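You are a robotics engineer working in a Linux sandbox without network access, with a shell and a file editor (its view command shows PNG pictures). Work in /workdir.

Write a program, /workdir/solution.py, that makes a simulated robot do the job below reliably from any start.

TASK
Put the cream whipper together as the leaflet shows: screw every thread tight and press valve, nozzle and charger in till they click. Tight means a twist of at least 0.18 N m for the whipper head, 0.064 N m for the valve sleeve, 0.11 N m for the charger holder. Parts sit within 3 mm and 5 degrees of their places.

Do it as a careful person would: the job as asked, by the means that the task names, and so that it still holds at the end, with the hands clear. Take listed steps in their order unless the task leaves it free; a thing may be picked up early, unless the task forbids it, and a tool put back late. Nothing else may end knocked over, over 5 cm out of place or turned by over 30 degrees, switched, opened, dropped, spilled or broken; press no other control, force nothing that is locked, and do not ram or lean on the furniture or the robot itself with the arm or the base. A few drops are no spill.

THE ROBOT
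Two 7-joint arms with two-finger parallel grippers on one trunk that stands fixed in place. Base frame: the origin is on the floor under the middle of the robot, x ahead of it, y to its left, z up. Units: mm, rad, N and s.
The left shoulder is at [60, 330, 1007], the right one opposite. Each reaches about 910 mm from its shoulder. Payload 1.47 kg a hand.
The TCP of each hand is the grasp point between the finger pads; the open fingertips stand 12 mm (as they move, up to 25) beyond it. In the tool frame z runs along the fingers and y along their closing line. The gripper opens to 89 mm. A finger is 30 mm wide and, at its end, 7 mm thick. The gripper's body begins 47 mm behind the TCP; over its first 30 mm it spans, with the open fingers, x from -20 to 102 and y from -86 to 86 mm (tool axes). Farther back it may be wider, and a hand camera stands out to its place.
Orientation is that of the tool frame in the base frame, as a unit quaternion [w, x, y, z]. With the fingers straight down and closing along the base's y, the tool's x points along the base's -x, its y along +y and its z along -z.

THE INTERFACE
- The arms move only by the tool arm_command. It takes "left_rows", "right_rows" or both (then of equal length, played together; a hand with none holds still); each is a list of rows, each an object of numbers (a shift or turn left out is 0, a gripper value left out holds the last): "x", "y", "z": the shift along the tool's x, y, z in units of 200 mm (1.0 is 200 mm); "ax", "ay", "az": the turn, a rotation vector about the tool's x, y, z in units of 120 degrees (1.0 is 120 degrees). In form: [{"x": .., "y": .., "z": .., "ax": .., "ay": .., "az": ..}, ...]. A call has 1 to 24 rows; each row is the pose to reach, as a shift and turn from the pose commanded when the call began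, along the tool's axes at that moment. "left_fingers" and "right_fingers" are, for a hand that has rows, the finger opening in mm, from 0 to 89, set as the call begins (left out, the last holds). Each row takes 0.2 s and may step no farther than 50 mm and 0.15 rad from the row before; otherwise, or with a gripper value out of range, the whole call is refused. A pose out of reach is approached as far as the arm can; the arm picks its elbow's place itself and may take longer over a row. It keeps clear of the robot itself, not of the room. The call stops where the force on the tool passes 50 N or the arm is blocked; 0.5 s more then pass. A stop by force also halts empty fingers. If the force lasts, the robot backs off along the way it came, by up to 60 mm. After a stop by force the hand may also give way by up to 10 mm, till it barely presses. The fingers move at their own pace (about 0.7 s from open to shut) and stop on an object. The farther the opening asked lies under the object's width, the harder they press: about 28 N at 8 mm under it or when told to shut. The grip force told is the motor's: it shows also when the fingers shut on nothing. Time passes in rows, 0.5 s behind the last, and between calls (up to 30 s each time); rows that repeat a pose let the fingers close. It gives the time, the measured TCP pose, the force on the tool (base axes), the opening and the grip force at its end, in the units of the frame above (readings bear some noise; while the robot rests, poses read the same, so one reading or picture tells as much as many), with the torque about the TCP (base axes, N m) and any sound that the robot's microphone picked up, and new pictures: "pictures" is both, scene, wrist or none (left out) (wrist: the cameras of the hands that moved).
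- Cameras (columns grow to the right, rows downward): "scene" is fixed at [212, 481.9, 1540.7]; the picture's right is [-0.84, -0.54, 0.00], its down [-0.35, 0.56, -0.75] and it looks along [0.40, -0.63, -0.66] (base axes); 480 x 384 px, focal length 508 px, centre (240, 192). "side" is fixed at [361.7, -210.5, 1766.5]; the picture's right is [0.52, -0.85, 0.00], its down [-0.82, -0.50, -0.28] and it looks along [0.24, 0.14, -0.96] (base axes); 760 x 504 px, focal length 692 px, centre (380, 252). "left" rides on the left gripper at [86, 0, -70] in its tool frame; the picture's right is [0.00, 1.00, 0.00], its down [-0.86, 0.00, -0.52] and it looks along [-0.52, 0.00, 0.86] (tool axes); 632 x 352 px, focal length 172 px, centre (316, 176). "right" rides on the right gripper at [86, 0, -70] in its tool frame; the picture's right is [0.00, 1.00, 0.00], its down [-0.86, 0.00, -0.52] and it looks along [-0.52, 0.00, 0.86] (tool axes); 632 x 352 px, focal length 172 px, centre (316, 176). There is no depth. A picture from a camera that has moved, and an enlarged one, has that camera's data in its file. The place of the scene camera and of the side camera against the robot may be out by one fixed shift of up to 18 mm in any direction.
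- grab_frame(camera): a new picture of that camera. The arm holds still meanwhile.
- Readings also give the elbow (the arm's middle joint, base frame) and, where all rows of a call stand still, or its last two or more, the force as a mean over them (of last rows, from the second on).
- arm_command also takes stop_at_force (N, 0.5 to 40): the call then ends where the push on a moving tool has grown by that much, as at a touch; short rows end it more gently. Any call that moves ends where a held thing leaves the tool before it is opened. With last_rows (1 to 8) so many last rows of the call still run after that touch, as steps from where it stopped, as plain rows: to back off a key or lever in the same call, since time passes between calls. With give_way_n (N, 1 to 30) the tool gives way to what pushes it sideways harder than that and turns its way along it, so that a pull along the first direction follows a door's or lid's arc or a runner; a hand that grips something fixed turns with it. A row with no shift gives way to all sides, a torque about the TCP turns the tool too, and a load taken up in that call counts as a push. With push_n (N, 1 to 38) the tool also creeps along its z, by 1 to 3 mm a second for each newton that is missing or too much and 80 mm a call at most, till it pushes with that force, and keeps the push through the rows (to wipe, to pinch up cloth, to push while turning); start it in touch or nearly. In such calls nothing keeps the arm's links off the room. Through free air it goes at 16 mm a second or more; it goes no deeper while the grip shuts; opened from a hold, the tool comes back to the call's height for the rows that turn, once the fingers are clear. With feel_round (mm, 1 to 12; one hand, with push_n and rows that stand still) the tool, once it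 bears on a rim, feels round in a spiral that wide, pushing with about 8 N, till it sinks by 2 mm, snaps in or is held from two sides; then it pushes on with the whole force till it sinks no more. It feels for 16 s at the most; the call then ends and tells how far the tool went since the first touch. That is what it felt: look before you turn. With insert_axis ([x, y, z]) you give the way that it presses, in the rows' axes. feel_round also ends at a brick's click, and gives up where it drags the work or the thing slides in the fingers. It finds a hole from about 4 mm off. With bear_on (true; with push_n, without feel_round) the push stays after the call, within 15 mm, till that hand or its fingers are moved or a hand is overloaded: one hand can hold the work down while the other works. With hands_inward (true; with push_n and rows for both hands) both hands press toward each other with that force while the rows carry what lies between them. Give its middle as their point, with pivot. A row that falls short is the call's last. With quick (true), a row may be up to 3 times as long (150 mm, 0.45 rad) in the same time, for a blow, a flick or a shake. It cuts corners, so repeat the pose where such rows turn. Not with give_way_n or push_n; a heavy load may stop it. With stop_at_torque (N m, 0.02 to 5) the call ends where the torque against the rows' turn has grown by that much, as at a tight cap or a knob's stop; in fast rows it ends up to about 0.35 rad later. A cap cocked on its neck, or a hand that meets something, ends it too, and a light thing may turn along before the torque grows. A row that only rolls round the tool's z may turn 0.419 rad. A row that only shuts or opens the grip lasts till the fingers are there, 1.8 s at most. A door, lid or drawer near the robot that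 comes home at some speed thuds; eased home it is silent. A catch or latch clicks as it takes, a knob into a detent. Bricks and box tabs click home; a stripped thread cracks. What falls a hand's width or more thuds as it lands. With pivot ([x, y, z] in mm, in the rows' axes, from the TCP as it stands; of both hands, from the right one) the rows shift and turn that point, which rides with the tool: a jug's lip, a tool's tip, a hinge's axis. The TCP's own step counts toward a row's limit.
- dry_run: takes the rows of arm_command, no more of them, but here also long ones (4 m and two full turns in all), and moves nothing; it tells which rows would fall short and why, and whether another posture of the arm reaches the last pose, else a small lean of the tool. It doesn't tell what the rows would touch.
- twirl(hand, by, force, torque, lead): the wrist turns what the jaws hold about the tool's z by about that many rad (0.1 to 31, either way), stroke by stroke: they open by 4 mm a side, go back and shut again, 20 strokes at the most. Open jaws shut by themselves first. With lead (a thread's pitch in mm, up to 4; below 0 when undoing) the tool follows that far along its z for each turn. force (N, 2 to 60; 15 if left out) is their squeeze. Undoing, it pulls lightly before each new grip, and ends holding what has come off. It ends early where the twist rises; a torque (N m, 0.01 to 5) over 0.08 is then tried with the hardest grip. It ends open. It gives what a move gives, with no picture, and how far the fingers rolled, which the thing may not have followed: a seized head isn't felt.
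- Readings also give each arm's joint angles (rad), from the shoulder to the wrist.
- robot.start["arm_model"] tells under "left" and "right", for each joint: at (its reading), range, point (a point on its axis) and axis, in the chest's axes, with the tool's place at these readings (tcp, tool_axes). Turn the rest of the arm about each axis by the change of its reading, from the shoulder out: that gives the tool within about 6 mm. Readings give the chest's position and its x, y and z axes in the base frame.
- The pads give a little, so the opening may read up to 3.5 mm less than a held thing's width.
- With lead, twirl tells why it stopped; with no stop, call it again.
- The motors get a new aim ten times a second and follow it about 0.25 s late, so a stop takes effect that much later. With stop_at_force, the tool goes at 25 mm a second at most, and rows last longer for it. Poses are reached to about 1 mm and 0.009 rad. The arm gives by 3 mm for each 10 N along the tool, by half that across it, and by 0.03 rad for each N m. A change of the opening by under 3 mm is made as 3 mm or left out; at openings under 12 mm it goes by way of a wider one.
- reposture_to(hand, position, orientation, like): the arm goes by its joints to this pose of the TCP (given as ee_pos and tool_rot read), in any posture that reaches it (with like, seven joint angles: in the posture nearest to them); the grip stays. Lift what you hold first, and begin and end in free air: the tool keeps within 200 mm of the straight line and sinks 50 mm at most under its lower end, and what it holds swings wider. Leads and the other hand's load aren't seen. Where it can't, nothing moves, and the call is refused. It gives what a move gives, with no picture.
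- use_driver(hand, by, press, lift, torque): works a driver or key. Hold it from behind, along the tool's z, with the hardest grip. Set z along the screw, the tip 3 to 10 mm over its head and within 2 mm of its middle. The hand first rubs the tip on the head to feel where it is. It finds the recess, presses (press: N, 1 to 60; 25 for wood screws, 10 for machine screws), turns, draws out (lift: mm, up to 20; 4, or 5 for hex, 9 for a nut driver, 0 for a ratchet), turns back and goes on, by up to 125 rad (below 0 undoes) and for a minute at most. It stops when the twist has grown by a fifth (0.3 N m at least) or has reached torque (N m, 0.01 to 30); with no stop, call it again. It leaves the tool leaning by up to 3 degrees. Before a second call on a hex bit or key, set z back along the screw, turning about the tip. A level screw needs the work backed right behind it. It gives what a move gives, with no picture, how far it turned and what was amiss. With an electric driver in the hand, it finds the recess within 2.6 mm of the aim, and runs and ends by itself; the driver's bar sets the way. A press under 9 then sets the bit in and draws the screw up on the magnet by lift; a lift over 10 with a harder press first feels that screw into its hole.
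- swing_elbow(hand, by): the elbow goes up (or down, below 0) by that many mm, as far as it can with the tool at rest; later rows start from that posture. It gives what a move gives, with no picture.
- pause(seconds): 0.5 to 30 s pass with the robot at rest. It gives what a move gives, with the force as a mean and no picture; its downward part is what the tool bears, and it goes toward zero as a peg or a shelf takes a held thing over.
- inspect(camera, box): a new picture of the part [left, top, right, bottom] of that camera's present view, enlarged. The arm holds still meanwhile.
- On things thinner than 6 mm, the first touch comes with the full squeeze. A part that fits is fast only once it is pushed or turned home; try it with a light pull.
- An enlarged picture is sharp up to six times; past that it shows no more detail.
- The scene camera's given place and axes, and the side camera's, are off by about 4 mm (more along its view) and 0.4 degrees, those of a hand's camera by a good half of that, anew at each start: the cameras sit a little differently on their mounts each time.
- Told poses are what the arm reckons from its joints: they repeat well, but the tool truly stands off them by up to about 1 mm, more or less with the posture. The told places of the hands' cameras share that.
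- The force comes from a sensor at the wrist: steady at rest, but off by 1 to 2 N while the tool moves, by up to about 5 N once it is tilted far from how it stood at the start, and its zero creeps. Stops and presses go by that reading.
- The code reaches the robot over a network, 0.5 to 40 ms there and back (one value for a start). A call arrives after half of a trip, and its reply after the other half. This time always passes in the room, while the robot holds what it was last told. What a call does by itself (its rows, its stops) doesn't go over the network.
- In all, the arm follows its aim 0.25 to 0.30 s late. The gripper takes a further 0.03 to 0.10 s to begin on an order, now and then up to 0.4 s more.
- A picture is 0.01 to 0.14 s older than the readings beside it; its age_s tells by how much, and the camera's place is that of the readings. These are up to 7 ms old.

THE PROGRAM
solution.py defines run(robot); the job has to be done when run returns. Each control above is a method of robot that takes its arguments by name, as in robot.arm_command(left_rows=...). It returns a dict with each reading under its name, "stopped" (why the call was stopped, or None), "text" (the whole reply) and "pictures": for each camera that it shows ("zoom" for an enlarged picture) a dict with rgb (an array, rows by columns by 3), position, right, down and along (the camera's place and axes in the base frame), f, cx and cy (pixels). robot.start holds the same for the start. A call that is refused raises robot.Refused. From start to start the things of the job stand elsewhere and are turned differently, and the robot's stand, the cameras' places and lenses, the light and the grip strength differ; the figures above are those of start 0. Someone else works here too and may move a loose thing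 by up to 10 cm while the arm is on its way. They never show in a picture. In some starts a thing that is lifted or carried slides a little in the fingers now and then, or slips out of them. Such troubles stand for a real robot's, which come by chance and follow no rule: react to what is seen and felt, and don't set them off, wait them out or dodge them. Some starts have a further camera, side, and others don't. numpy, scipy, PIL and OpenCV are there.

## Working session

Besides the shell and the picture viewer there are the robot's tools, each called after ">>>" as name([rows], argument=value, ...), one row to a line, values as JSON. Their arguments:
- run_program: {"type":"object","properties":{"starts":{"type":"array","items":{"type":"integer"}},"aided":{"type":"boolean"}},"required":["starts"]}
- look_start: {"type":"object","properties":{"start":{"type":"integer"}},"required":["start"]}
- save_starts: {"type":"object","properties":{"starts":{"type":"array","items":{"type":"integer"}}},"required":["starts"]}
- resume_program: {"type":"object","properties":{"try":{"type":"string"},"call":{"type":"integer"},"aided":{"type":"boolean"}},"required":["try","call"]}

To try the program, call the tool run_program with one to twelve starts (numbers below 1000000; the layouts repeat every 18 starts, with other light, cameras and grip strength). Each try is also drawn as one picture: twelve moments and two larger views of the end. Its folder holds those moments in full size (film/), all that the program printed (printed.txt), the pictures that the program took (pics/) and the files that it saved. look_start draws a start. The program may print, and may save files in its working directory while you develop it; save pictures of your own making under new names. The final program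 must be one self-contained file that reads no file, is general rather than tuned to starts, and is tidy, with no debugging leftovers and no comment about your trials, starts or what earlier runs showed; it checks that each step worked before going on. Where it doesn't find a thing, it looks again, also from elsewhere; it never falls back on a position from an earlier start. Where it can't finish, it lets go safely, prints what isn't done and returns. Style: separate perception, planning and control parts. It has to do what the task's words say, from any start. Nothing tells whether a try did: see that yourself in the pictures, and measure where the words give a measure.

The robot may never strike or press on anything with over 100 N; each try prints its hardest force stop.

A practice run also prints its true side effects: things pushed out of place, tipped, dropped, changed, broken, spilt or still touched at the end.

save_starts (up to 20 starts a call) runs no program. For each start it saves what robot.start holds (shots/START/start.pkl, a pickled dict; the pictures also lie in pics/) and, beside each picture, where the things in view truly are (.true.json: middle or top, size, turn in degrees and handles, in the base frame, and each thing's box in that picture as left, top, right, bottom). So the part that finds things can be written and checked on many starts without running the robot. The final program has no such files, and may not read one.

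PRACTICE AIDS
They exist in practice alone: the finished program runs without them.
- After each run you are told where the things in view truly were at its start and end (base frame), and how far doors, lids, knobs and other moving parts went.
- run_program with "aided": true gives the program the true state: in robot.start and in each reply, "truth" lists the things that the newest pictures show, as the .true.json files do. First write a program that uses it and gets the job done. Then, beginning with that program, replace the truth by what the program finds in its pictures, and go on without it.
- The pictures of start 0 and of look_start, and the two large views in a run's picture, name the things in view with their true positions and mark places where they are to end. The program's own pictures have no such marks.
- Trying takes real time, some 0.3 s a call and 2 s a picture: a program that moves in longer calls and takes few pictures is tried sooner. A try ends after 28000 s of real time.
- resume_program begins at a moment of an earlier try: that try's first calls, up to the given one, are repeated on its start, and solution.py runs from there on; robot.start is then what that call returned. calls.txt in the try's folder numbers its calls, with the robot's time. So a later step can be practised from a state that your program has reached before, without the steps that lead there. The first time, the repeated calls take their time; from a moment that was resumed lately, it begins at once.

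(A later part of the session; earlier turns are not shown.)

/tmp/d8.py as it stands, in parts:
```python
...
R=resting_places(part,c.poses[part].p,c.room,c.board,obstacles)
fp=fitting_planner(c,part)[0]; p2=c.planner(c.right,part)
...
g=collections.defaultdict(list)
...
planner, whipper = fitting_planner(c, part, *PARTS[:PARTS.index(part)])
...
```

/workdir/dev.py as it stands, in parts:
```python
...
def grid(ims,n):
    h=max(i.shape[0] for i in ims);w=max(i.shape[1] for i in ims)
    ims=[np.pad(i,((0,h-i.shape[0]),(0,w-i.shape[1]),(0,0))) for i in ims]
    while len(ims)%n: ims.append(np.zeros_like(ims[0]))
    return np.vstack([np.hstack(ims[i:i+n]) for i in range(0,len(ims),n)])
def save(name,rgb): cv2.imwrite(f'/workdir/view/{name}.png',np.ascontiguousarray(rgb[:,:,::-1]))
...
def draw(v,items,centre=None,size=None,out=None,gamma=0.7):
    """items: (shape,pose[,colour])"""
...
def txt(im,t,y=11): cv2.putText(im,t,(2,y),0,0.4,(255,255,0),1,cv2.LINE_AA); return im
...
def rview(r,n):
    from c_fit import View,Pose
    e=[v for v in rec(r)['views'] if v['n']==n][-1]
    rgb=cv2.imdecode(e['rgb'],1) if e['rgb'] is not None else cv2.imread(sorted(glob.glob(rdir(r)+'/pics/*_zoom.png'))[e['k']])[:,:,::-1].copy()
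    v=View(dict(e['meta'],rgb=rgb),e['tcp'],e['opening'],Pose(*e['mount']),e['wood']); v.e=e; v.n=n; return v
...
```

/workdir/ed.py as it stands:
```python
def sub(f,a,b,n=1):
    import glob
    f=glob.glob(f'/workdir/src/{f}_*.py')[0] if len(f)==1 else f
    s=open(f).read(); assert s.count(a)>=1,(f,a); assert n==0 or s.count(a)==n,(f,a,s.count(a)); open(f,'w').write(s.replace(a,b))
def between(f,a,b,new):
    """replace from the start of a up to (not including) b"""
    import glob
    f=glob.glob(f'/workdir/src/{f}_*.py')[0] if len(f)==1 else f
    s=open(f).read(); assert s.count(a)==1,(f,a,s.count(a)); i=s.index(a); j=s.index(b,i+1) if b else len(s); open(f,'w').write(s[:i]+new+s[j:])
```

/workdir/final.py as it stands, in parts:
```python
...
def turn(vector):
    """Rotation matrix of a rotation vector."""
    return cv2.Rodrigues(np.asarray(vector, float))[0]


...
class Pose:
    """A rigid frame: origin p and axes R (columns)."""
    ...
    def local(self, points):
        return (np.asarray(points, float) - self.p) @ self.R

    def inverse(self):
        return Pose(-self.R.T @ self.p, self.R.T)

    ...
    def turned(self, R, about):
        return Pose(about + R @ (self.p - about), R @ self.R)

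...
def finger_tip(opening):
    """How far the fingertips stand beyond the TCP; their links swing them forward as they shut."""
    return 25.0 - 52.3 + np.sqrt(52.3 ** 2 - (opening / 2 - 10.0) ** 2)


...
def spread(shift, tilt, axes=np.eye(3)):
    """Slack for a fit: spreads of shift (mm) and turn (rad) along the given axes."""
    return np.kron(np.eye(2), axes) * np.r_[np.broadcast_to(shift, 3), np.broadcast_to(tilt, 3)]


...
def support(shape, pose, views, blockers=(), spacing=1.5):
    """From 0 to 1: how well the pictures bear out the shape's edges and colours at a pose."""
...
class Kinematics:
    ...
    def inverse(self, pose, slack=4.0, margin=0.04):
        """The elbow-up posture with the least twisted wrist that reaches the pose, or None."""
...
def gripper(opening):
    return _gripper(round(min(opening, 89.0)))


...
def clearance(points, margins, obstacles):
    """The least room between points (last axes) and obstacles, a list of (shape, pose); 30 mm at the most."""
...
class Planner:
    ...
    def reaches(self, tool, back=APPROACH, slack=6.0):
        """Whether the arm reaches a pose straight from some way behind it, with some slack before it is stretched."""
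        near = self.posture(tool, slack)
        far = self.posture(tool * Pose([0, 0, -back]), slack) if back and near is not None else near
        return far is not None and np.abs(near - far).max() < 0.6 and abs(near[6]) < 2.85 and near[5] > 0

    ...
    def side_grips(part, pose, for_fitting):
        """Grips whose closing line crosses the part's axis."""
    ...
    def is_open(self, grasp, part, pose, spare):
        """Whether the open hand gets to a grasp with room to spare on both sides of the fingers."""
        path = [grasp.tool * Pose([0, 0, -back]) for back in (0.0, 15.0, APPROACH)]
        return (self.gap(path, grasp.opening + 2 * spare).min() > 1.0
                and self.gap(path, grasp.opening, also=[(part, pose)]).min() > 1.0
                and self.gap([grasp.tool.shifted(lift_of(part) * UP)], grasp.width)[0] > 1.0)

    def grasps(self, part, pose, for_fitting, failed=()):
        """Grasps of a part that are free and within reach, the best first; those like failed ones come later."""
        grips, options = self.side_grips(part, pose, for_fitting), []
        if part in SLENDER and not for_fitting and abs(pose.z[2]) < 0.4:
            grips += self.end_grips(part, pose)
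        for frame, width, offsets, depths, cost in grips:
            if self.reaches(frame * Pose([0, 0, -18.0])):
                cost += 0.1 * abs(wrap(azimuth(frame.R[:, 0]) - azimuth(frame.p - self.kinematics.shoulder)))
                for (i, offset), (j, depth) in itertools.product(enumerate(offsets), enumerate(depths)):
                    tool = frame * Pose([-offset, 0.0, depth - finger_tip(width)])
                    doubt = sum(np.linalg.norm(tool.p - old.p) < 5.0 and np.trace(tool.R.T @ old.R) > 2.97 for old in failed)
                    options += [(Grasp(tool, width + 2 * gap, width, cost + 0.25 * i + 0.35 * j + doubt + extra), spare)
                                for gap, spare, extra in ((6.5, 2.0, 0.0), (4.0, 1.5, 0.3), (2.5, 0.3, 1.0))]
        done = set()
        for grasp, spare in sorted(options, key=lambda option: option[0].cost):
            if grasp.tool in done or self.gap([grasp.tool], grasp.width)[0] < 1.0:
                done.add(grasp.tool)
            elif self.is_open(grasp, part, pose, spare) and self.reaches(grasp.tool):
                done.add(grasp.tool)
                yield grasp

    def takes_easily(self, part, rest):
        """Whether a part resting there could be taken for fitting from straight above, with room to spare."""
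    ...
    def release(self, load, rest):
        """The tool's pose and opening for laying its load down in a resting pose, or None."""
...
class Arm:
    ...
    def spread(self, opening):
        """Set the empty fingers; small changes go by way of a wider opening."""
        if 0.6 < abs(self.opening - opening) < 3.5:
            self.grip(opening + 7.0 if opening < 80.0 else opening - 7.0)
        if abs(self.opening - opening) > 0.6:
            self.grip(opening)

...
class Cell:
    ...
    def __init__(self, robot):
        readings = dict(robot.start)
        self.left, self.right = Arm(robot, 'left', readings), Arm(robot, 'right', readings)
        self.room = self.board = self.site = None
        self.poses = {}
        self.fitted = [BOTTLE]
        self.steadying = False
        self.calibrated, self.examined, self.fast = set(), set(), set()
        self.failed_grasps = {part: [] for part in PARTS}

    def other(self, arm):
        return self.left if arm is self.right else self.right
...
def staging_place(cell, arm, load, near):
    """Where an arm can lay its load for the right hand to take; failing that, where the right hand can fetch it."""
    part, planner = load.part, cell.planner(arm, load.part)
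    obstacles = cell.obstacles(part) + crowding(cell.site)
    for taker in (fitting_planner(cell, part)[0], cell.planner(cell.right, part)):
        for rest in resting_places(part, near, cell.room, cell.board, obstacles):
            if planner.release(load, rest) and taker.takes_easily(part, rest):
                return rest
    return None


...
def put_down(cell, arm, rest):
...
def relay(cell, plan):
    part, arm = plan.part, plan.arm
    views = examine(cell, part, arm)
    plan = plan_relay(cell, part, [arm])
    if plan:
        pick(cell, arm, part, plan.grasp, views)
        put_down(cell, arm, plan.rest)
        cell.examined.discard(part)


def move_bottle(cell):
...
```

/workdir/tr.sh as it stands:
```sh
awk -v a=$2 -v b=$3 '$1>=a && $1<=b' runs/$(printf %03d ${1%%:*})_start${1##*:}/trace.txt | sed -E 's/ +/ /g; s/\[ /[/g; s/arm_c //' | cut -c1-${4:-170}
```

```bash
cd /workdir; cat >> /tmp/d8.py <<'E'
print('easy',fp.takes_easily(part,pose),planner.takes_easily(part,pose))
zone=GRIP_ZONES[part]
for frame,width,offsets,depths,cost in sorted(planner.side_grips(part,pose,True),key=lambda g:g.cost)[:2]:
    tool=frame*Pose([-offsets[0],0,depths[0]-finger_tip(width)])
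    print(cost,frame.R[:,0],planner.reaches(frame*Pose([0,0,-18.])),planner.reaches(tool),planner.gap([tool],width),planner.kinematics.inverse(tool),planner.is_open(Grasp(tool,width+13,width,0),part,pose,2.))
    print([(getattr(s,'name','room'),clearance(tool(gripper(width).skin),gripper(width).margins,[(s,q)])) for s,q in planner.obstacles])
E
OMP_NUM_THREADS=1 timeout 500 python /tmp/d8.py | tail -5
```

```text
easy True True
4.846753552803407e-16 [ 0.71 -0.71  0.  ] False True [1.49] [ 0.57  0.9   0.    1.13 -0.    1.11  1.36] True
[('room', np.float64(11.488124413831088)), ('board', np.float64(1.4881244138310876)), ('sleeve', np.float64(30.0)), ('nozzle', np.float64(30.0)), ('charger', np.float64(30.0)), ('holder', np.float64(30.0)), ('bottle', np.float64(30.0)), ('seal', np.float64(30.0)), ('head', np.float64(30.0)), ('gripper', np.float64(30.0)), ('arm', np.float64(30.0))]
0.3490658503988659 [ 0.7  -0.7  -0.09] False False [-0.8] [0.54 0.93 0.   1.09 0.09 1.15 1.29] False
[('room', np.float64(9.19871052132271)), ('board', np.float64(-0.8012894786772904)), ('sleeve', np.float64(30.0)), ('nozzle', np.float64(30.0)), ('charger', np.float64(30.0)), ('holder', np.float64(30.0)), ('bottle', np.float64(30.0)), ('seal', np.float64(30.0)), ('head', np.float64(30.0)), ('gripper', np.float64(30.0)), ('arm', np.float64(30.0))]
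```

```bash
cd /workdir; cat > /tmp/e.py <<'E'
import sys; sys.path.insert(0,'/workdir')
from ed import *
sub('f',"if self.reaches(frame * Pose([0, 0, -18.0])):","if self.reaches(frame * Pose([-offsets[0], 0.0, -18.0])):")
sub('h',"""        self.failed_grasps = {part: [] for part in PARTS}
""","""        self.failed_grasps = {part: [] for part in PARTS}
        self.used_places = {part: [] for part in PARTS}
""")
sub('i',"""            if planner.release(load, rest) and taker.takes_easily(part, rest):
""","""            fresh = all(np.linalg.norm(rest(part.middle) - place) > 15.0 for place in cell.used_places[part])
            if fresh and planner.release(load, rest) and taker.takes_easily(part, rest):
""")
sub('i',"""        put_down(cell, arm, plan.rest)
        cell.examined.discard(part)
""","""        put_down(cell, arm, plan.rest)
        cell.used_places[part].append(plan.rest(part.middle))
        cell.examined.discard(part)
""")
E
python /tmp/e.py; (OMP_NUM_THREADS=1 python dry.py 8 2 7 & OMP_NUM_THREADS=1 python dry.py 6 13 0; wait)
```

```text
8 bot>0.0 val>L0.4 val>0.1 noz>1.0 hol>L0.1 hol>0.1 sea1.4 hea2.6 val0.1 sle0.2 noz0.0 cha0.6 hol0.0 | 47s route 25s sim 416s
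2 bot>0.0 val>0.1 noz>1.9 cha>0.1 hol>L3.1 sea0.0 hea0.1 val0.1 sle0.4 noz0.1 cha0.1 hol0.3 | 28s route 16s sim 386s
6 bot>0.0 hea>0.4 val>L2.0 noz>L0.0 cha>L0.1 cha>0.1 hol>L0.1 hol>0.1 sea0.0 hea0.0 val0.2 sle0.4 [route 3 15s [690. -17. 832.]->[ 620. -395.  992.] sleeve] noz0.1 cha0.0 hol0.1 | 78s route 59s sim 460s
7 bot>0.0 val>L3.5 sle>0.1 noz>L2.3 cha>L1.4 hol>L2.3 sea1.4 hea0.0 val0.1 sle0.3 noz0.1 cha0.1 hol0.0 | 58s route 45s sim 441s
13 hol>0.1 bot>0.0 hea>L0.0 val>0.1 sle>0.1 noz>L0.1 cha>2.0 sea0.0 hea0.0 val0.1 sle0.0 noz0.0 cha0.1 hol0.1 | 58s route 44s sim 437s
0 bot>0.0 val>L1.0 sle>L1.1 noz>L0.1 hol>L1.1 sea0.5 hea0.3 val0.1 sle0.3 noz0.0 cha0.1 hol1.2 | 32s route 22s sim 407s
```

>>> run_program(starts=[0,1,2,3,4,5], aided=true)

```text
start 0: the program ran to its end; ended at 1388 s after 891 calls; force stops 0; side effects: none; picture: runs/035_start0/film.png
truly, at the start (base frame, mm): whipper bottle middle [659.0, -172.0, 847.0], turned -69.0 degrees; red seal middle [489.0, -59.0, 785.0], turned 77.0 degrees; whipper head middle [666.0, -51.0, 802.0], turned -10.0 degrees; blue valve middle [707.0, 148.0, 787.0], turned 72.0 degrees; valve sleeve middle [546.0, -48.0, 791.0], turned -157.0 degrees; star nozzle middle [686.0, 213.0, 788.0], turned 165.0 degrees; cream charger middle [561.0, 47.0, 799.0], turned 178.0 degrees; charger holder middle [647.0, 53.0, 804.0], turned -111.0 degrees; whipper parts board middle [595.0, 75.0, 794.0], turned -90.0 degrees
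truly, at the end (base frame, mm): whipper bottle middle [578.0, -339.0, 847.0], turned -74.0 degrees; red seal middle [579.0, -339.0, 913.0], turned 82.0 degrees; whipper head middle [586.0, -335.0, 920.0], turned -62.0 degrees; blue valve middle [571.0, -325.0, 941.0], turned -75.0 degrees; valve sleeve middle [571.0, -325.0, 946.0], turned -76.0 degrees; star nozzle middle [571.0, -325.0, 974.0], turned -105.0 degrees; cream charger middle [585.0, -352.0, 964.0], turned -105.0 degrees; charger holder middle [585.0, -352.0, 966.0], turned -63.0 degrees
truly, parts that move: kitchen scale tare button slides from 0 (shut) to 2 (open) mm: -0 at the start, -0 to -0 on the way, -0 at the end; blender speed dial turns from 0 (shut) to 135 (open) degrees: 0 at the start, 0 to 0 on the way, 0 at the end

start 1: the program ran to its end; ended at 521 s after 460 calls; force stops 0; side effects: none; picture: runs/035_start1/film.png
truly, at the start (base frame, mm): whipper bottle middle [708.0, -292.0, 847.0], turned -96.0 degrees; red seal middle [531.0, -135.0, 785.0], turned -108.0 degrees; whipper head middle [686.0, -177.0, 800.0], turned 105.0 degrees; blue valve middle [600.0, -190.0, 787.0], turned 87.0 degrees; valve sleeve middle [693.0, 129.0, 791.0], turned 126.0 degrees; star nozzle middle [609.0, 109.0, 788.0], turned 143.0 degrees; cream charger middle [542.0, 27.0, 789.0], turned 171.0 degrees; charger holder middle [726.0, 74.0, 803.0], turned 98.0 degrees; whipper parts board middle [648.0, -33.0, 794.0], turned -91.0 degrees
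truly, at the end (base frame, mm): whipper bottle middle [628.0, -306.0, 847.0], turned -96.0 degrees; red seal middle [628.0, -313.0, 790.0], turned 119.0 degrees; whipper head middle [686.0, -177.0, 800.0], turned 105.0 degrees; blue valve middle [659.0, -100.0, 797.0], turned -90.0 degrees; valve sleeve middle [638.0, 16.0, 801.0], turned -90.0 degrees; star nozzle middle [618.0, -39.0, 798.0], turned 90.0 degrees; cream charger middle [658.0, -400.0, 789.0], turned 90.0 degrees; charger holder middle [738.0, -259.0, 793.0], turned -1.0 degrees; leaflet middle [893.0, -266.0, 913.0], turned -89.0 degrees
truly, parts that move: kitchen scale tare button slides from 0 (shut) to 2 (open) mm: -0 at the start, -0 to -0 on the way, -0 at the end; blender speed dial turns from 0 (shut) to 135 (open) degrees: 0 at the start, 0 to 0 on the way, 0 at the end; pulse button slides from 0 (shut) to 3 (open) mm: -0 at the start, -0 to -0 on the way, -0 at the end

start 2: the program ran to its end; ended at 1354 s after 815 calls; force stops 0; side effects: none; picture: runs/035_start2/film.png
truly, at the start (base frame, mm): whipper bottle middle [611.0, -212.0, 847.0], turned -86.0 degrees; red seal middle [491.0, -156.0, 785.0], turned 5.0 degrees; whipper head middle [612.0, -6.0, 810.0], turned 124.0 degrees; blue valve middle [466.0, 182.0, 787.0], turned 81.0 degrees; valve sleeve middle [671.0, -84.0, 791.0], turned 152.0 degrees; star nozzle middle [465.0, 89.0, 798.0], turned -19.0 degrees; cream charger middle [553.0, 183.0, 789.0], turned -9.0 degrees; charger holder middle [660.0, 106.0, 793.0], turned -13.0 degrees; whipper parts board middle [545.0, 25.0, 794.0], turned -90.0 degrees; kitchen scale tare button middle [704.0, 65.0, 799.0], slid to -0.0 (shut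 0.0, open 2.0); kitchen scale middle [790.0, 120.0, 789.0], turned -90.0 degrees
truly, at the end (base frame, mm): whipper bottle middle [527.0, -379.0, 847.0], turned -101.0 degrees; red seal middle [528.0, -378.0, 913.0], turned -37.0 degrees; whipper head middle [536.0, -382.0, 920.0], turned -109.0 degrees; blue valve middle [533.0, -364.0, 941.0], turned -121.0 degrees; valve sleeve middle [533.0, -364.0, 946.0], turned -110.0 degrees; star nozzle middle [533.0, -364.0, 974.0], turned -127.0 degrees; cream charger middle [522.0, -392.0, 964.0], turned -111.0 degrees; charger holder middle [523.0, -392.0, 966.0], turned 26.0 degrees; freezer door middle [618.0, 608.0, 1265.0], turned to 0.0 degrees (shut 0.0, open 112.0)
truly, parts that move: kitchen scale tare button slides from 0 (shut) to 2 (open) mm: -0 at the start, -0 to -0 on the way, -0 at the end; freezer door turns from 0 (shut) to 112 (open) degrees: 0 at the start, 0 to 0 on the way, 0 at the end; blender speed dial turns from 0 (shut) to 135 (open) degrees: 0 at the start, 0 to 0 on the way, 0 at the end

start 3: the program ran to its end; ended at 1000 s after 620 calls; force stops 0; side effects: none; picture: runs/035_start3/film.png
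truly, at the start (base frame, mm): whipper bottle middle [711.0, -235.0, 847.0], turned -111.0 degrees; red seal middle [662.0, -58.0, 795.0], turned 132.0 degrees; whipper head middle [664.0, -138.0, 800.0], turned 89.0 degrees; blue valve middle [511.0, 136.0, 787.0], turned 127.0 degrees; valve sleeve middle [618.0, 160.0, 791.0], turned -20.0 degrees; star nozzle middle [531.0, 66.0, 788.0], turned -8.0 degrees; cream charger middle [671.0, 179.0, 789.0], turned -131.0 degrees; charger holder middle [556.0, -113.0, 794.0], turned -127.0 degrees; whipper parts board middle [645.0, 27.0, 794.0], turned -89.0 degrees
truly, at the end (base frame, mm): whipper bottle middle [627.0, -304.0, 847.0], turned -115.0 degrees; red seal middle [628.0, -304.0, 913.0], turned 144.0 degrees; whipper head middle [636.0, -304.0, 920.0], turned -88.0 degrees; blue valve middle [627.0, -288.0, 941.0], turned -76.0 degrees; valve sleeve middle [627.0, -288.0, 946.0], turned -167.0 degrees; star nozzle middle [627.0, -289.0, 974.0], turned 72.0 degrees; cream charger middle [628.0, -319.0, 964.0], turned -103.0 degrees; charger holder middle [628.0, -319.0, 966.0], turned -137.0 degrees
truly, parts that move: kitchen scale tare button slides from 0 (shut) to 2 (open) mm: -0 at the start, -0 to -0 on the way, -0 at the end; blender speed dial turns from 0 (shut) to 135 (open) degrees: 0 at the start, 0 to 0 on the way, 0 at the end

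start 4: the program ran to its end; ended at 945 s after 620 calls; force stops 0; side effects: none; picture: runs/035_start4/film.png
truly, at the start (base frame, mm): whipper bottle middle [620.0, -285.0, 847.0], turned -76.0 degrees; red seal middle [636.0, -163.0, 785.0], turned 90.0 degrees; whipper head middle [479.0, -123.0, 807.0], turned -8.0 degrees; blue valve middle [704.0, -163.0, 787.0], turned 74.0 degrees; valve sleeve middle [580.0, 22.0, 801.0], turned -10.0 degrees; star nozzle middle [510.0, 118.0, 788.0], turned 118.0 degrees; cream charger middle [541.0, -10.0, 799.0], turned 0.0 degrees; charger holder middle [487.0, -225.0, 794.0], turned -142.0 degrees; whipper parts board middle [572.0, -16.0, 794.0], turned -91.0 degrees
truly, at the end (base frame, mm): whipper bottle middle [550.0, -366.0, 847.0], turned -77.0 degrees; red seal middle [550.0, -366.0, 913.0], turned 113.0 degrees; whipper head middle [557.0, -361.0, 920.0], turned -55.0 degrees; blue valve middle [541.0, -353.0, 941.0], turned -69.0 degrees; valve sleeve middle [541.0, -353.0, 946.0], turned -99.0 degrees; star nozzle middle [541.0, -353.0, 974.0], turned -6.0 degrees; cream charger middle [559.0, -378.0, 964.0], turned -108.0 degrees; charger holder middle [558.0, -378.0, 966.0], turned -54.0 degrees; freezer door middle [668.0, 558.0, 1265.0], turned to 0.0 degrees (shut 0.0, open 112.0)
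truly, parts that move: freezer door turns from 0 (shut) to 112 (open) degrees: 0 at the start, 0 to 0 on the way, 0 at the end; kitchen scale tare button slides from 0 (shut) to 2 (open) mm: -0 at the start, -0 to -0 on the way, -0 at the end; blender speed dial turns from 0 (shut) to 135 (open) degrees: 0 at the start, 0 to 0 on the way, 0 at the end; pulse button slides from 0 (shut) to 3 (open) mm: -0 at the start, -0 to -0 on the way, -0 at the end

start 5: the program ran to its end; ended at 903 s after 573 calls; force stops 0; side effects: none; picture: runs/035_start5/film.png
truly, at the start (base frame, mm): whipper bottle middle [597.0, -176.0, 847.0], turned -92.0 degrees; red seal middle [518.0, -201.0, 785.0], turned -20.0 degrees; whipper head middle [630.0, 11.0, 810.0], turned -134.0 degrees; blue valve middle [631.0, 234.0, 787.0], turned 110.0 degrees; valve sleeve middle [523.0, -108.0, 791.0], turned -73.0 degrees; star nozzle middle [444.0, 79.0, 788.0], turned -178.0 degrees; cream charger middle [674.0, -72.0, 789.0], turned 147.0 degrees; charger holder middle [570.0, 236.0, 794.0], turned 71.0 degrees; whipper parts board middle [545.0, 75.0, 794.0], turned -90.0 degrees; kitchen scale tare button middle [704.0, 115.0, 799.0], slid to -0.0 (shut 0.0, open 2.0)
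truly, at the end (base frame, mm): whipper bottle middle [528.0, -378.0, 847.0], turned -101.0 degrees; red seal middle [529.0, -378.0, 913.0], turned -15.0 degrees; whipper head middle [537.0, -381.0, 920.0], turned -106.0 degrees; blue valve middle [533.0, -363.0, 941.0], turned -90.0 degrees; valve sleeve middle [533.0, -363.0, 946.0], turned -105.0 degrees; star nozzle middle [533.0, -363.0, 974.0], turned -131.0 degrees; cream charger middle [524.0, -392.0, 964.0], turned -115.0 degrees; charger holder middle [524.0, -392.0, 966.0], turned 123.0 degrees
truly, parts that move: kitchen scale tare button slides from 0 (shut) to 2 (open) mm: -0 at the start, -0 to -0 on the way, -0 at the end; blender speed dial turns from 0 (shut) to 135 (open) degrees: 0 at the start, 0 to 0 on the way, 0 at the end; pulse button slides from 0 (shut) to 3 (open) mm: -0 at the start, -0 to -0 on the way, -0 at the end
```

```bash
cd /workdir; python lg.py 35
```

```text
== 035_start0
<#0 SURVEY> bot0.0 > valL0.3 > nozL0.2 > sleL1.1 > <#154 STEADY> sea0.5 [SEAL #192] hea0.1 <#283 stroke 3.24 True 40 143 117 63 253 353> [HEAD #290] val0.1 <#317 PRESS valve> [VALVE #329] sle0.3 <#400 stroke 0.58 True 77 100 163> [SLEEVE #406] noz0.0 [NOZZLE #434] cha0.1 <#461 PRESS charger> <#472 PRESS charger> <#551 !the charger cannot be grasped.> <#555 STEADY> <#716 !the charger cannot be grasped.> [CHARGER #774] hol0.7 <#877 stroke 0.88 True 137 157 167 180 163 133 110 140 143 90 93> [HOLDER #884] <#891 >> The whipper is together.> <#891 END real 1760s cpu 103s>
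== 035_start1
<#0 SURVEY> bot0.0 > sea0.0 > val0.0 > sleL1.1 > noz0.0 > chaL1.5 > cha0.1 > hol3.5 > <#231 STEADY> sea0.0 <#254 STOP stopped in row 1 (right hand): the held thing left the tool ['grip', 'pick', 'fit_next']> <#255 STOP stopped in row 2 (right hand): the held thing left the tool ['go', 'pick', 'fit_next']> sea1.2 <#275 heard thud in ['grip', 'pick', 'fit_next']> <#275 STOP stopped in row 1 (right hand): the held thing left the tool ['grip', 'pick', 'fit_next']> <#276 !the fingers did not close on the seal.> <#281 see seal NONE [279, 281]> <#291 see seal NONE [288, 291]> <#296 see seal NONE [293, 296]> <#296 !the seal is not where it was.> <#296 SURVEY> <#340 route None 0s [ 580. -400. 1155.] [ 620. -30. 1155.]> <#340 !there is no free way for the hand.> <#380 route None 0s [ 580. -400. 1155.] [ 620. -30. 1155.]> <#380 !there is no free way for the hand.> <#460 END real 450s cpu 59s>
== 035_start2
<#0 SURVEY> bot0.0 > <#71 STOP stopped in row 1 (right hand): the held thing left the tool ['travel', 'put_down', 'move_bottle']> <#71 !stopped in row 1 (right hand): the held thing left the tool.> bot0.0 > noz1.5 > cha0.1 > holL2.8 > <#159 STEADY> sea0.0 <#183 !the seal has moved.> sea2.4 > sea0.0 <#235 PRESS seal> [SEAL #245] hea0.1 <#342 stroke 0.85 True 253 290 150 87 387> [HEAD #348] <#357 !reposture_to was refused: it found no way there; nothing moved.> val0.1 > <#386 STEADY> val0.1 [VALVE #430] sle0.4 <#504 stroke 0.57 True 103 107 103 193> [SLEEVE #511] noz0.1 [NOZZLE #539] cha0.2 [CHARGER #567] hol0.3 <#586 lower False off [-0.6 2.1 68.7]> <#594 lower False off [-2. -1.6 68.4]> <#602 lower False off [-0.3 3.1 69.1]> <#603 !the holder did not go onto its seat.> > hol0.6 <#618 !the fingers met something on their way to the holder.> hol0.0 <#638 lower False off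 [ 0.7 -2.1 70.6]> <#646 lower False off [-0.1 1.6 66.9]> <#654 lower False off [-0. 2.8 67. ]> <#655 !the holder did not go onto its seat.> > hol0.5 <#766 stroke 0.82 True 97 137 153 170 153 143 97 100 160 163 23> <#798 stroke 0.23 True 137 170 193 220> [HOLDER #806] <#813 >> The whipper is together.> <#813 END real 1592s cpu 97s>
== 035_start3
<#0 SURVEY> bot0.0 > val0.0 > sle0.9 > noz0.1 <#117 !the nozzle has moved.> noz1.1 > chaL0.3 > cha0.2 > <#192 STEADY> sea0.0 <#228 PRESS seal> [SEAL #238] hea0.0 <#323 stroke 3.45 True 177 240 250 487> [HEAD #329] val0.4 [VALVE #355] sle0.1 <#433 stroke 0.64 True 63 83 87 87 150> [SLEEVE #440] noz0.1 [NOZZLE #467] cha0.1 <#495 PRESS charger> <#506 PRESS charger> [CHARGER #515] hol1.2 <#605 stroke 0.56 True 40 113 127 153 167 167 223> [HOLDER #611] <#619 >> The whipper is together.> <#619 END real 1230s cpu 69s>
== 035_start4
<#0 SURVEY> bot0.0 > noz0.3 > hol0.3 > hol0.1 > <#136 STEADY> sea0.0 [SEAL #172] hea1.0 <#245 stroke 2.98 True 373> [HEAD #252] val0.3 [VALVE #280] <#284 see sleeve NONE [282, 284]> sle1.8 <#359 stroke 0.88 True 77 97 160> [SLEEVE #365] noz0.5 [NOZZLE #393] cha0.2 <#422 PRESS charger> <#433 PRESS charger> [CHARGER #518] hol0.1 <#605 stroke 0.57 True 87 0 130 157 150 187 277> [HOLDER #613] <#620 >> The whipper is together.> <#620 END real 1178s cpu 60s>
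== 035_start5
<#0 SURVEY> bot0.0 > valL0.3 > noz1.5 > holL0.0 > <#152 STEADY> sea0.0 <#190 PRESS seal> [SEAL #200] hea0.0 <#287 stroke 0.70 True 123 263 363> [HEAD #293] val0.2 [VALVE #321] <#324 !the hand fell short of its goal.> sle0.1 <#404 stroke 0.48 True 87 93 97 190> [SLEEVE #411] noz0.1 [NOZZLE #439] cha0.3 [CHARGER #466] hol0.0 <#558 stroke 0.66 True 77 97 130 150 150 160 190 207> [HOLDER #565] <#573 >> The whipper is together.> <#573 END real 1132s cpu 66s>
```

```bash
cd /workdir; python lg.py 35 0 434 560 | head -70; ./tr.sh 35:0 440 472
```

```text
== 035_start0
434  see nozzle at [ 570.8 -322.7 973.6] tilt0 az97 ERR[-0.2 0.3 -0.4] t0 s0.74 [431, 434]
434  whipper s0.62 head at [ 586.2 -332.6 920. ] tilt0 az-63 ERR[-0.8 0.4 -0. ] t0 dyaw-2
434 >> The nozzle is fitted.
438  see charger at [560.2 47.6 798.9] tilt90 az87 ERR[-0.8 0.6 -0.1] t90 s0.91 [436, 438]
438 PICK right charger cost0.1 open31 lean0
442  confirm charger at [560.2 47.4 798.9] tilt90 az87 ERR[-0.8 0.4 -0.1] t90
446  holds w17.6 f23.0
449  whipper s0.28 head at [ 585.4 -333.9 920. ] tilt0 az-68 ERR[-1.6 -0.9 -0. ] t0 dyaw-7
450  inhand s0.76 charger at [ 587.7 -437. 985. ] tilt0 az2 ERR[-0.3 4. -2. ] t0 moved [-3. 0.1 2.1] 0.1deg 450
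453  heard snap in ['push', 'lower', 'put_on']
453  lower True off [ 3. 3.3 -3. ]
461  see charger at [ 585.1 -351.5 961.4] tilt1 az-2 ERR[-0.9 -0.5 -2.6] t1 s0.76 [458, 461]
461  whipper s0.65 head at [ 586.5 -332.8 920. ] tilt0 az-62 ERR[-0.5 0.2 -0. ] t0 dyaw-1
461 PRESS charger
472  see charger at [ 584.9 -351.3 961.7] tilt1 az-2 ERR[-1.1 -1.3 -2.3] t1 s0.76 [469, 472]
472  whipper s0.65 head at [ 586.5 -332.5 920. ] tilt0 az-62 ERR[-0.5 0.5 -0. ] t0 dyaw-1
472 PRESS charger
481  see charger at [ 585. -351. 961.6] tilt2 az-2 ERR[-0. -1. -2.4] t2 s0.80 [479, 481]
481  whipper s0.64 head at [ 586.8 -332.4 920. ] tilt0 az-62 ERR[-0.2 0.6 0. ] t0 dyaw-1
481 PRESS charger
490  see charger at [ 584.5 -351.2 961.7] tilt3 az-2 ERR[-0.5 -1.2 -2.3] t3 s0.78 [488, 490]
490  whipper s0.64 head at [ 586.6 -332.4 920. ] tilt0 az-63 ERR[-0.4 0.6 0. ] t0 dyaw-2
490 PRESS charger
499  see charger at [ 584.3 -351.7 960.7] tilt3 az-2 ERR[-0.7 -1.7 -3.3] t2 s0.75 [497, 499]
499  whipper s0.64 head at [ 586.4 -332.5 920. ] tilt0 az-62 ERR[-0.6 0.5 0. ] t0 dyaw-1
499 PRESS charger
509  see charger at [ 584.3 -351. 961.6] tilt3 az-2 ERR[-0.7 -1. -2.4] t2 s0.80 [506, 509]
509  whipper s0.64 head at [ 586.4 -332.3 920. ] tilt0 az-62 ERR[-0.6 0.7 0. ] t0 dyaw-1
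509 PRESS charger
518  see charger at [ 584.4 -351.2 961.8] tilt3 az-2 ERR[-0.6 -1.2 -2.2] t3 s0.76 [516, 518]
518  whipper s0.64 head at [ 586.7 -332.5 920. ] tilt0 az-63 ERR[-0.3 0.5 0. ] t0 dyaw-2
518 PRESS charger
527  see charger at [ 584.1 -351.2 961.8] tilt4 az-2 ERR[-0.9 -1.2 -2.2] t4 s0.81 [525, 527]
527  whipper s0.65 head at [ 586.8 -332.5 920. ] tilt0 az-62 ERR[-0.2 0.5 0. ] t0 dyaw-1
527 PRESS charger
537  see charger at [ 583.8 -351.1 961.9] tilt5 az-2 ERR[-1.2 -1.1 -2.1] t4 s0.82 [534, 537]
537  whipper s0.64 head at [ 586.6 -332.5 920. ] tilt0 az-62 ERR[-0.4 0.5 0. ] t0 dyaw-1
537 PRESS charger
546  see charger at [ 583.5 -352.8 961.3] tilt6 az-2 ERR[-0.5 -2.8 -2.7] t5 s0.73 [544, 546]
546  whipper s0.63 head at [ 586.7 -332.9 920. ] tilt0 az-62 ERR[-0.3 0.1 0. ] t0 dyaw-1
551 >> Setback: the charger cannot be grasped.
555  see charger at [ 583.6 -351.7 961.7] tilt5 az-2 ERR[-0.4 -1.7 -2.3] t4 s0.87 [553, 555]
555 STEADY
559  see bottle at [ 579.1 -336.9 847.5] tilt0 az-62 ERR[-0.9 0.1 0.5] t0 s0.53 [557, 559]
559  whipper s0.55 head at [ 586.8 -332.6 920. ] tilt0 az-62 ERR[-0.2 0.4 -0. ] t0 dyaw-1
440 683.3 r grip<spread<pick p[475.9 28.5 899.6] b89 l0 dq0.18 F[-0.2 -0.2 -0.1] Tz0.000 w31.1/0.0 
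441 684.5 r travel<pick<fit_next p[560.8 51.2 861.7] b88 l0 dq0.15 F[-0.2 -0.2 0.2] Tz0.000 w31.1/0.1 
443 685.4 r go<pick<fit_next p[560. 50.9 853.3] b88 l0 dq0.15 F[-0.1 -0.1 -0.1] Tz0.000 w31.1/0.1 
444 688.5 r touch<pick<fit_next p[560.5 50.8 816.3] b88 l0 dq0.15 F[-0.2 0.2 0.3] Tz-0.010 w30.8/0.0 
445 689.7 r grip<pick<fit_next p[560.5 50.9 816.4] b88 l0 dq0.15 F[-0.3 0.2 0.5] Tz-0.010 w17.6/22.9 
446 690.8 r go<pick<fit_next p[560. 50.4 840.9] b88 l0 dq0.15 F[-0.4 -0.1 -0.5] Tz0.000 w17.6/23.0 
447 696.9 r travel<put_on<fit_next p[688.2 -334.2 859.8] b91 l60 dq0.43 F[-0.2 -0.3 -0.1] Tz-0.020 w17.6/23.7 
448 700.1 r travel<put_on<fit_next p[588.4 -456.7 991.5] b92 l90 dq0.55 F[-0.2 -0.4 -0.5] Tz-0.040 w17.6/23.6 
451 702.5 r go<put_on<fit_next p[581.1 -371. 985.8] b87 l90 dq0.59 F[-0.5 -0.3 -0.1] Tz-0.090 w17.6/23.0 
452 704.7 r touch<lower<put_on p[582.3 -371.4 977.7] b88 l90 dq0.58 F[-0.2 -0.4 0.7] Tz-0.040 w17.6/23.1 the force on the tool changed by as much as was asked 
453 713.1 r push<lower<put_on p[584.8 -367.6 968. ] b88 l92 dq0.58 F[-0.8 -0.6 0.8] Tz-0.030 w17.6/23.4 it sank and bears again, or is held from two sides snap [[2.8, 3.6
454 714.0 r grip<let_go<put_on p[584.8 -367.5 968. ] b88 l92 dq0.58 F[-0.2 -0.1 0.3] Tz-0.020 w29.5/0.0 
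455 715.4 r go<let_go<put_on p[583.6 -412.3 966.6] b88 l92 dq0.56 F[-0.4 0. 0.2] Tz-0.060 w29.5/0.2 
456 720.5 r travel<examine<fit_next p[492.2 -451.2 1042.2] b-2 l17 dq0.58 F[0. -0.5 0. ] Tz0.020 w29.5/0.0 
457 722.0 r repos reposture<straighten<travel p[491.2 -450.4 1042.8] b-2 l17 dq0.00 F[-0.2 -0.3 0.2] Tz0.020 w29.5/0.1 
459 723.6 r travel<examine<fit_next p[500.1 -245.9 1043. ] b-2 l17 dq0.39 F[0.2 -0.4 0.4] Tz0.030 w29.5/0.0 
460 724.8 r repos reposture<straighten<travel p[499.7 -246.5 1043.3] b-2 l17 dq0.01 F[-0.2 -0.2 -0.1] Tz0.010 w29.5/0.1 
462 726.3 r grip<spread<press p[499.7 -246.3 1043.4] b-2 l17 dq0.01 F[0. -0.1 0.4] Tz0.010 w0.0/22.7 
463 727.6 r travel<press<fit_next p[584.9 -350.3 1050.9] b-0 l0 dq0.16 F[-0.1 -0.4 0. ] Tz0.000 w0.0/22.9 
464 728.3 r go<press<fit_next p[585.4 -350.2 1036.6] b-0 l0 dq0.16 F[-0.1 -0.1 0.4] Tz0.000 w0.0/22.8 
465 731.3 r touch<press<fit_next p[585.2 -350. 1020. ] b-0 l0 dq0.15 F[-0.1 -0.1 0.7] Tz0.000 w0.0/22.9 
466 733.4 r press<fit_next<advance p[588.6 -349.7 1019.4] b-0 l1 dq0.15 F[-1.8 -0.1 24.4] Tz0.000 w0.0/21.5 
467 734.8 r go<press<fit_next p[583.2 -351. 1032. ] b0 l1 dq0.15 F[-0.1 -0.3 0.1] Tz-0.020 w0.0/23.0 
468 736.8 r travel<examine<fit_next p[503.3 -246.1 1039.3] b-2 l17 dq0.00 F[-0.5 -0.3 0.1] Tz0.010 w0.0/22.8 
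470 738.4 r travel<examine<fit_next p[494.7 -450.2 1040.1] b-2 l17 dq0.38 F[0.1 -0.2 0.2] Tz0.010 w0.0/22.7 
471 740.4 r repos reposture<straighten<travel p[494.6 -450.5 1040.1] b-2 l17 dq0.00 F[0.1 0. 0.2] Tz0.000 w0.0/23.1 
```

View /workdir/runs/035_start0/film.png

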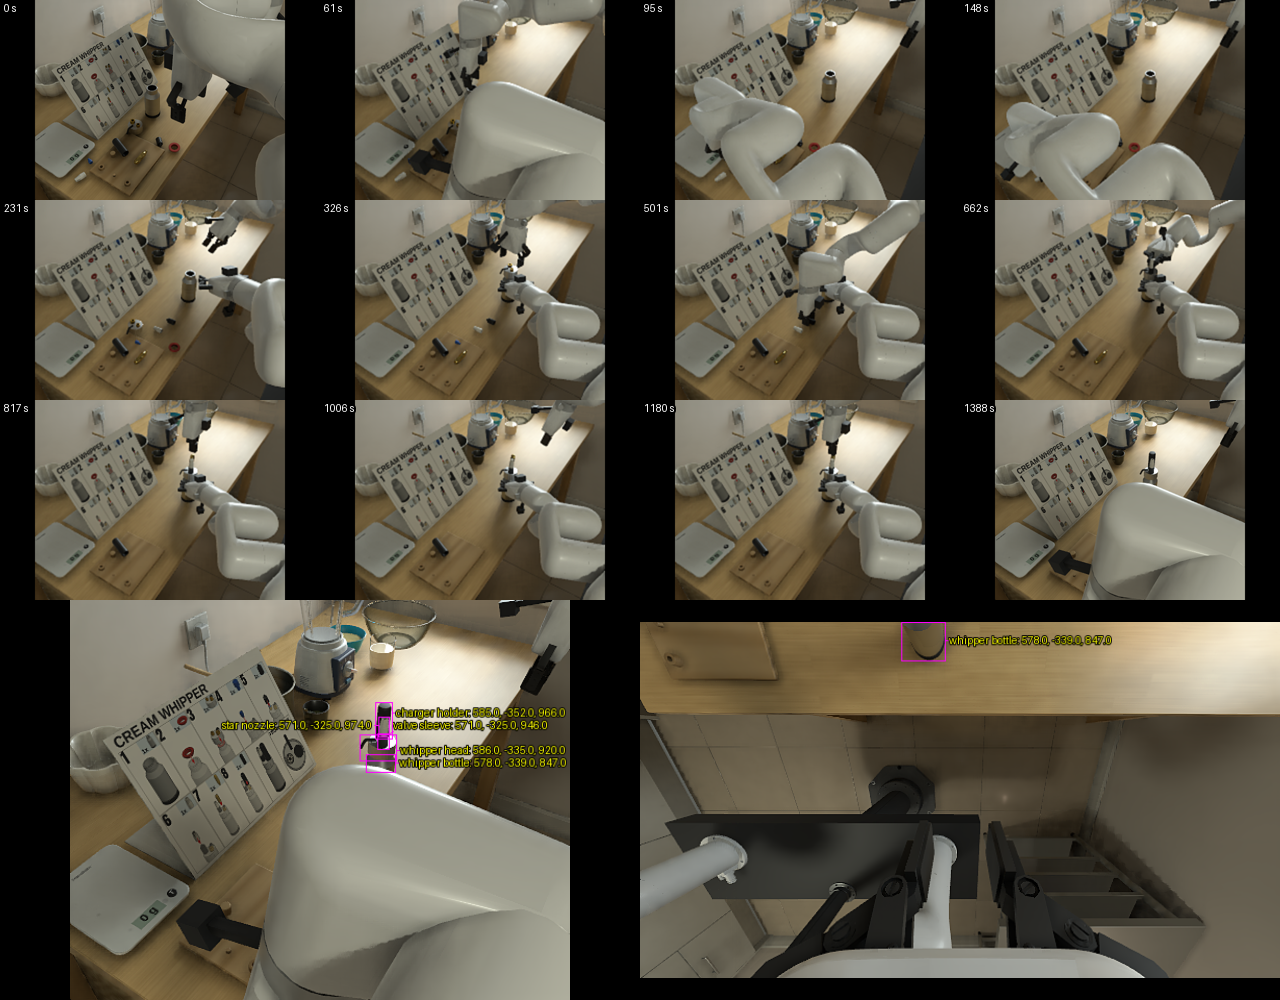

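```bash
cd /workdir; python lg.py 35 2 567 690 | grep -v whipper | cut -c1-150| head -50
```

```text
== 035_start2
567  see charger at [ 522.7 -392.2 962.8] tilt3 az157 ERR[-0.3 0.8 -1.2] t2 s0.79 [564, 567]
567 >> The charger is fitted.
571  see holder at [ 576.9 -128. 793.3] tilt90 az180 ERR[-2.1 -0. -0.7] t90 s0.64 [569, 571]
571 PICK right holder cost0.3 open40 lean0
574  confirm holder at [ 576.7 -128.1 793.3] tilt90 az180 ERR[-2.3 -0.1 -0.7] t90
578  holds w25.9 f20.8
582  inhand s0.37 holder at [ 493. -477.8 1047.8] tilt0 az71 ERR[-1. -0.8 -0.2] t175 moved [-2.7 0.1 -0.6] 0.0deg 582
586  lower False off [-0.6 2.1 68.7]
590  inhand s0.37 holder at [ 493.8 -476.8 1050.4] tilt0 az72 ERR[-0.2 -0.8 0.4] t175 moved [-0. 0. -0.] 0.0deg 590
594  lower False off [-2. -1.6 68.4]
598  inhand s0.37 holder at [ 494.4 -477.7 1050.3] tilt1 az72 ERR[-0.6 -1.7 0.3] t175 moved [ 0.1 0. -0.2] 0.0deg 598
602  lower False off [-0.3 3.1 69.1]
603 >> Setback: the holder did not go onto its seat.
603 PUT [ 558.5 -471.5 793.3]
613  see holder at [ 557.3 -469.8 793.3] tilt90 az-179 ERR[-0.7 0.2 -0.7] t90 s0.64 [611, 613]
613 PICK right holder cost0.6 open35 lean0
616  confirm holder at [ 557.3 -469.9 793.3] tilt90 az-179 ERR[-0.7 0.1 -0.7] t90
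618 >> Setback: the fingers met something on their way to the holder.
624  see holder at [ 559.2 -469.1 793.3] tilt90 az1 ERR[ 1.2 0.9 -0.7] t90 s0.65 [622, 624]
624 PICK right holder cost0.0 open40 lean0
627  confirm holder at [ 559. -469.2 793.3] tilt90 az1 ERR[ 1. 0.8 -0.7] t90
631  holds w25.9 f22.1
634  inhand s0.50 holder at [ 493.7 -475.9 1050.6] tilt0 az71 ERR[-0.3 1.1 0.6] t180 moved [-0.6 0. 1.1] 0.1deg 634
638  lower False off [ 0.7 -2.1 70.6]
642  inhand s0.38 holder at [ 493. -476.9 1046.2] tilt0 az71 ERR[ 1. 3.1 -0.8] t179 moved [-3.6 -0.1 0.4] 0.2deg 642
646  lower False off [-0.1 1.6 66.9]
650  inhand s0.40 holder at [ 493.7 -477. 1050.7] tilt0 az72 ERR[ 0.7 3. -1.3] t180 moved [-0.1 -0.1 0.1] 0.1deg 650
654  lower False off [-0. 2.8 67. ]
655 >> Setback: the holder did not go onto its seat.
655 PUT [ 558.5 -471.5 793.3]
664  see holder at [ 560.4 -470.4 793.3] tilt90 az-179 ERR[0.4 0.6 0.3] t90 s0.65 [662, 664]
664 PICK right holder cost0.5 open40 lean0
669  confirm holder at [ 560.4 -470.7 793.3] tilt90 az-179 ERR[0.4 0.3 0.3] t90
673  holds w25.9 f21.6
678  inhand s0.55 holder at [ 494.6 -476.7 1050.9] tilt0 az72 ERR[-0.4 0.3 -1.1] t0 moved [-0.1 -0. 0.8] 0.2deg 678
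681  lower True off [0.2 0.1 5.5]
689  see holder at [ 523.5 -393. 971.5] tilt2 az72 ERR[ 0.5 -1. -0.5] t0 s0.68 [686, 689]
689 SCREW holder
```

```bash
cd /workdir; cat > /tmp/v.py <<'E'
import sys; sys.path.insert(0,'/workdir')
from dev import *
from j_job import *
def crop(r,n,name,size=90,out=250,gamma=0.45):
    v=rview(r,n); c=np.array(v.e['truth'][name]['centre'],float)
    s=size*v.f/np.linalg.norm(c-v.camera.p)
    return txt(draw(v,[],c,s,out,gamma),f'{r[-2:]} {n} d{np.linalg.norm(c-v.camera.p):.0f}')
if __name__=='__main__':
    ims=[crop('035_start2',n,'holder',110) for n in (569,571,574,582,622,624,627,634,662,664,669,678)]
    save('a',grid(ims,4))
E
python /tmp/v.py
```

```text
(no output)
```

View /workdir/view/a.png

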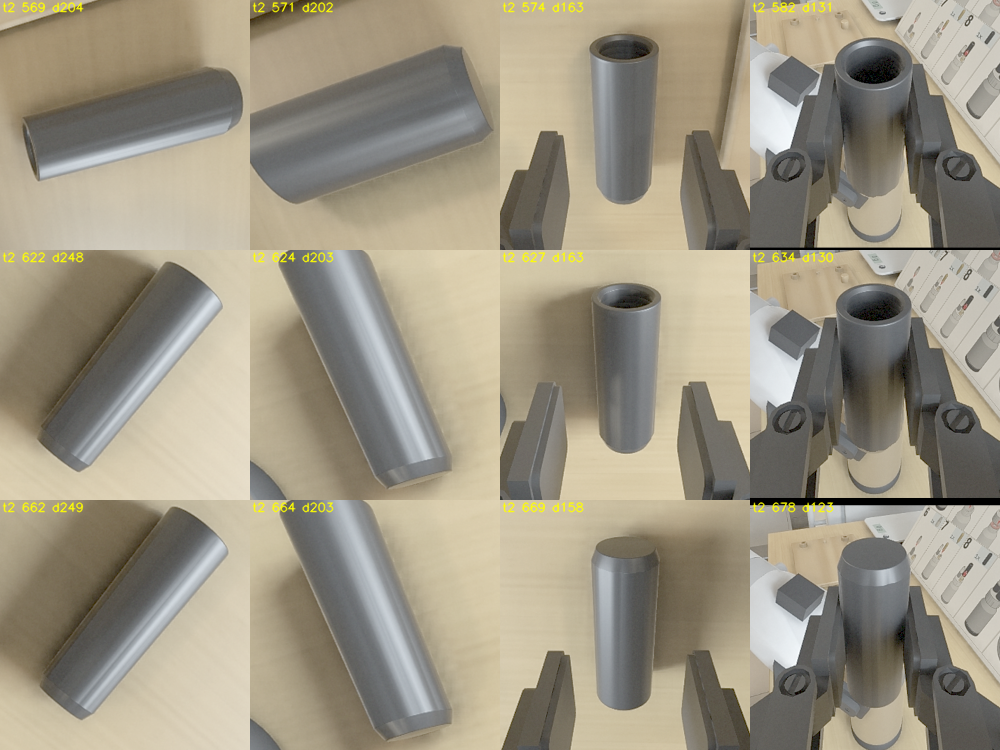

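```bash
cd /workdir; cat > /tmp/v2.py <<'E'
exec(open('/tmp/v.py').read().split("if __name__")[0])
def ov(r,ns,part,size,out,flip=False,ends=(0,1)):
    vs=[rview(r,n) for n in ns]; f=[f for f in rec(r)['fits'] if f[2]==list(ns)][0]; q=Pose(*f[3])
    if flip: q=q.turned(turn(np.pi*UP),q(part.middle))
    q=fit(part,q,vs,(3.,2.,1.),spread(3.,.05)); print(support(part,q,vs),q(part.middle))
    ims=[]
    for v in vs:
        for e in ends:
            c=q(e*part.length*UP); s=size*v.f/v.camera.local(c)[2]
            ims.append(draw(v,[(part,q)],c,s,out,.5))
    return ims
if __name__=='__main__':
    ims=ov('035_start2',(569,571),HOLDER,50,250,True)+ov('035_start2',(569,571),HOLDER,50,250)+ov('035_start0',(458,461),CHARGER,45,250)
    save('a',grid(ims,4))
E
python /tmp/v2.py
```

```text
0.6200302350328986 [ 579.05 -128.07  793.41]
0.6012182331631319 [ 577.01 -128.07  793.37]
0.6753479494178966 [ 585.11 -351.49  961.26]
```

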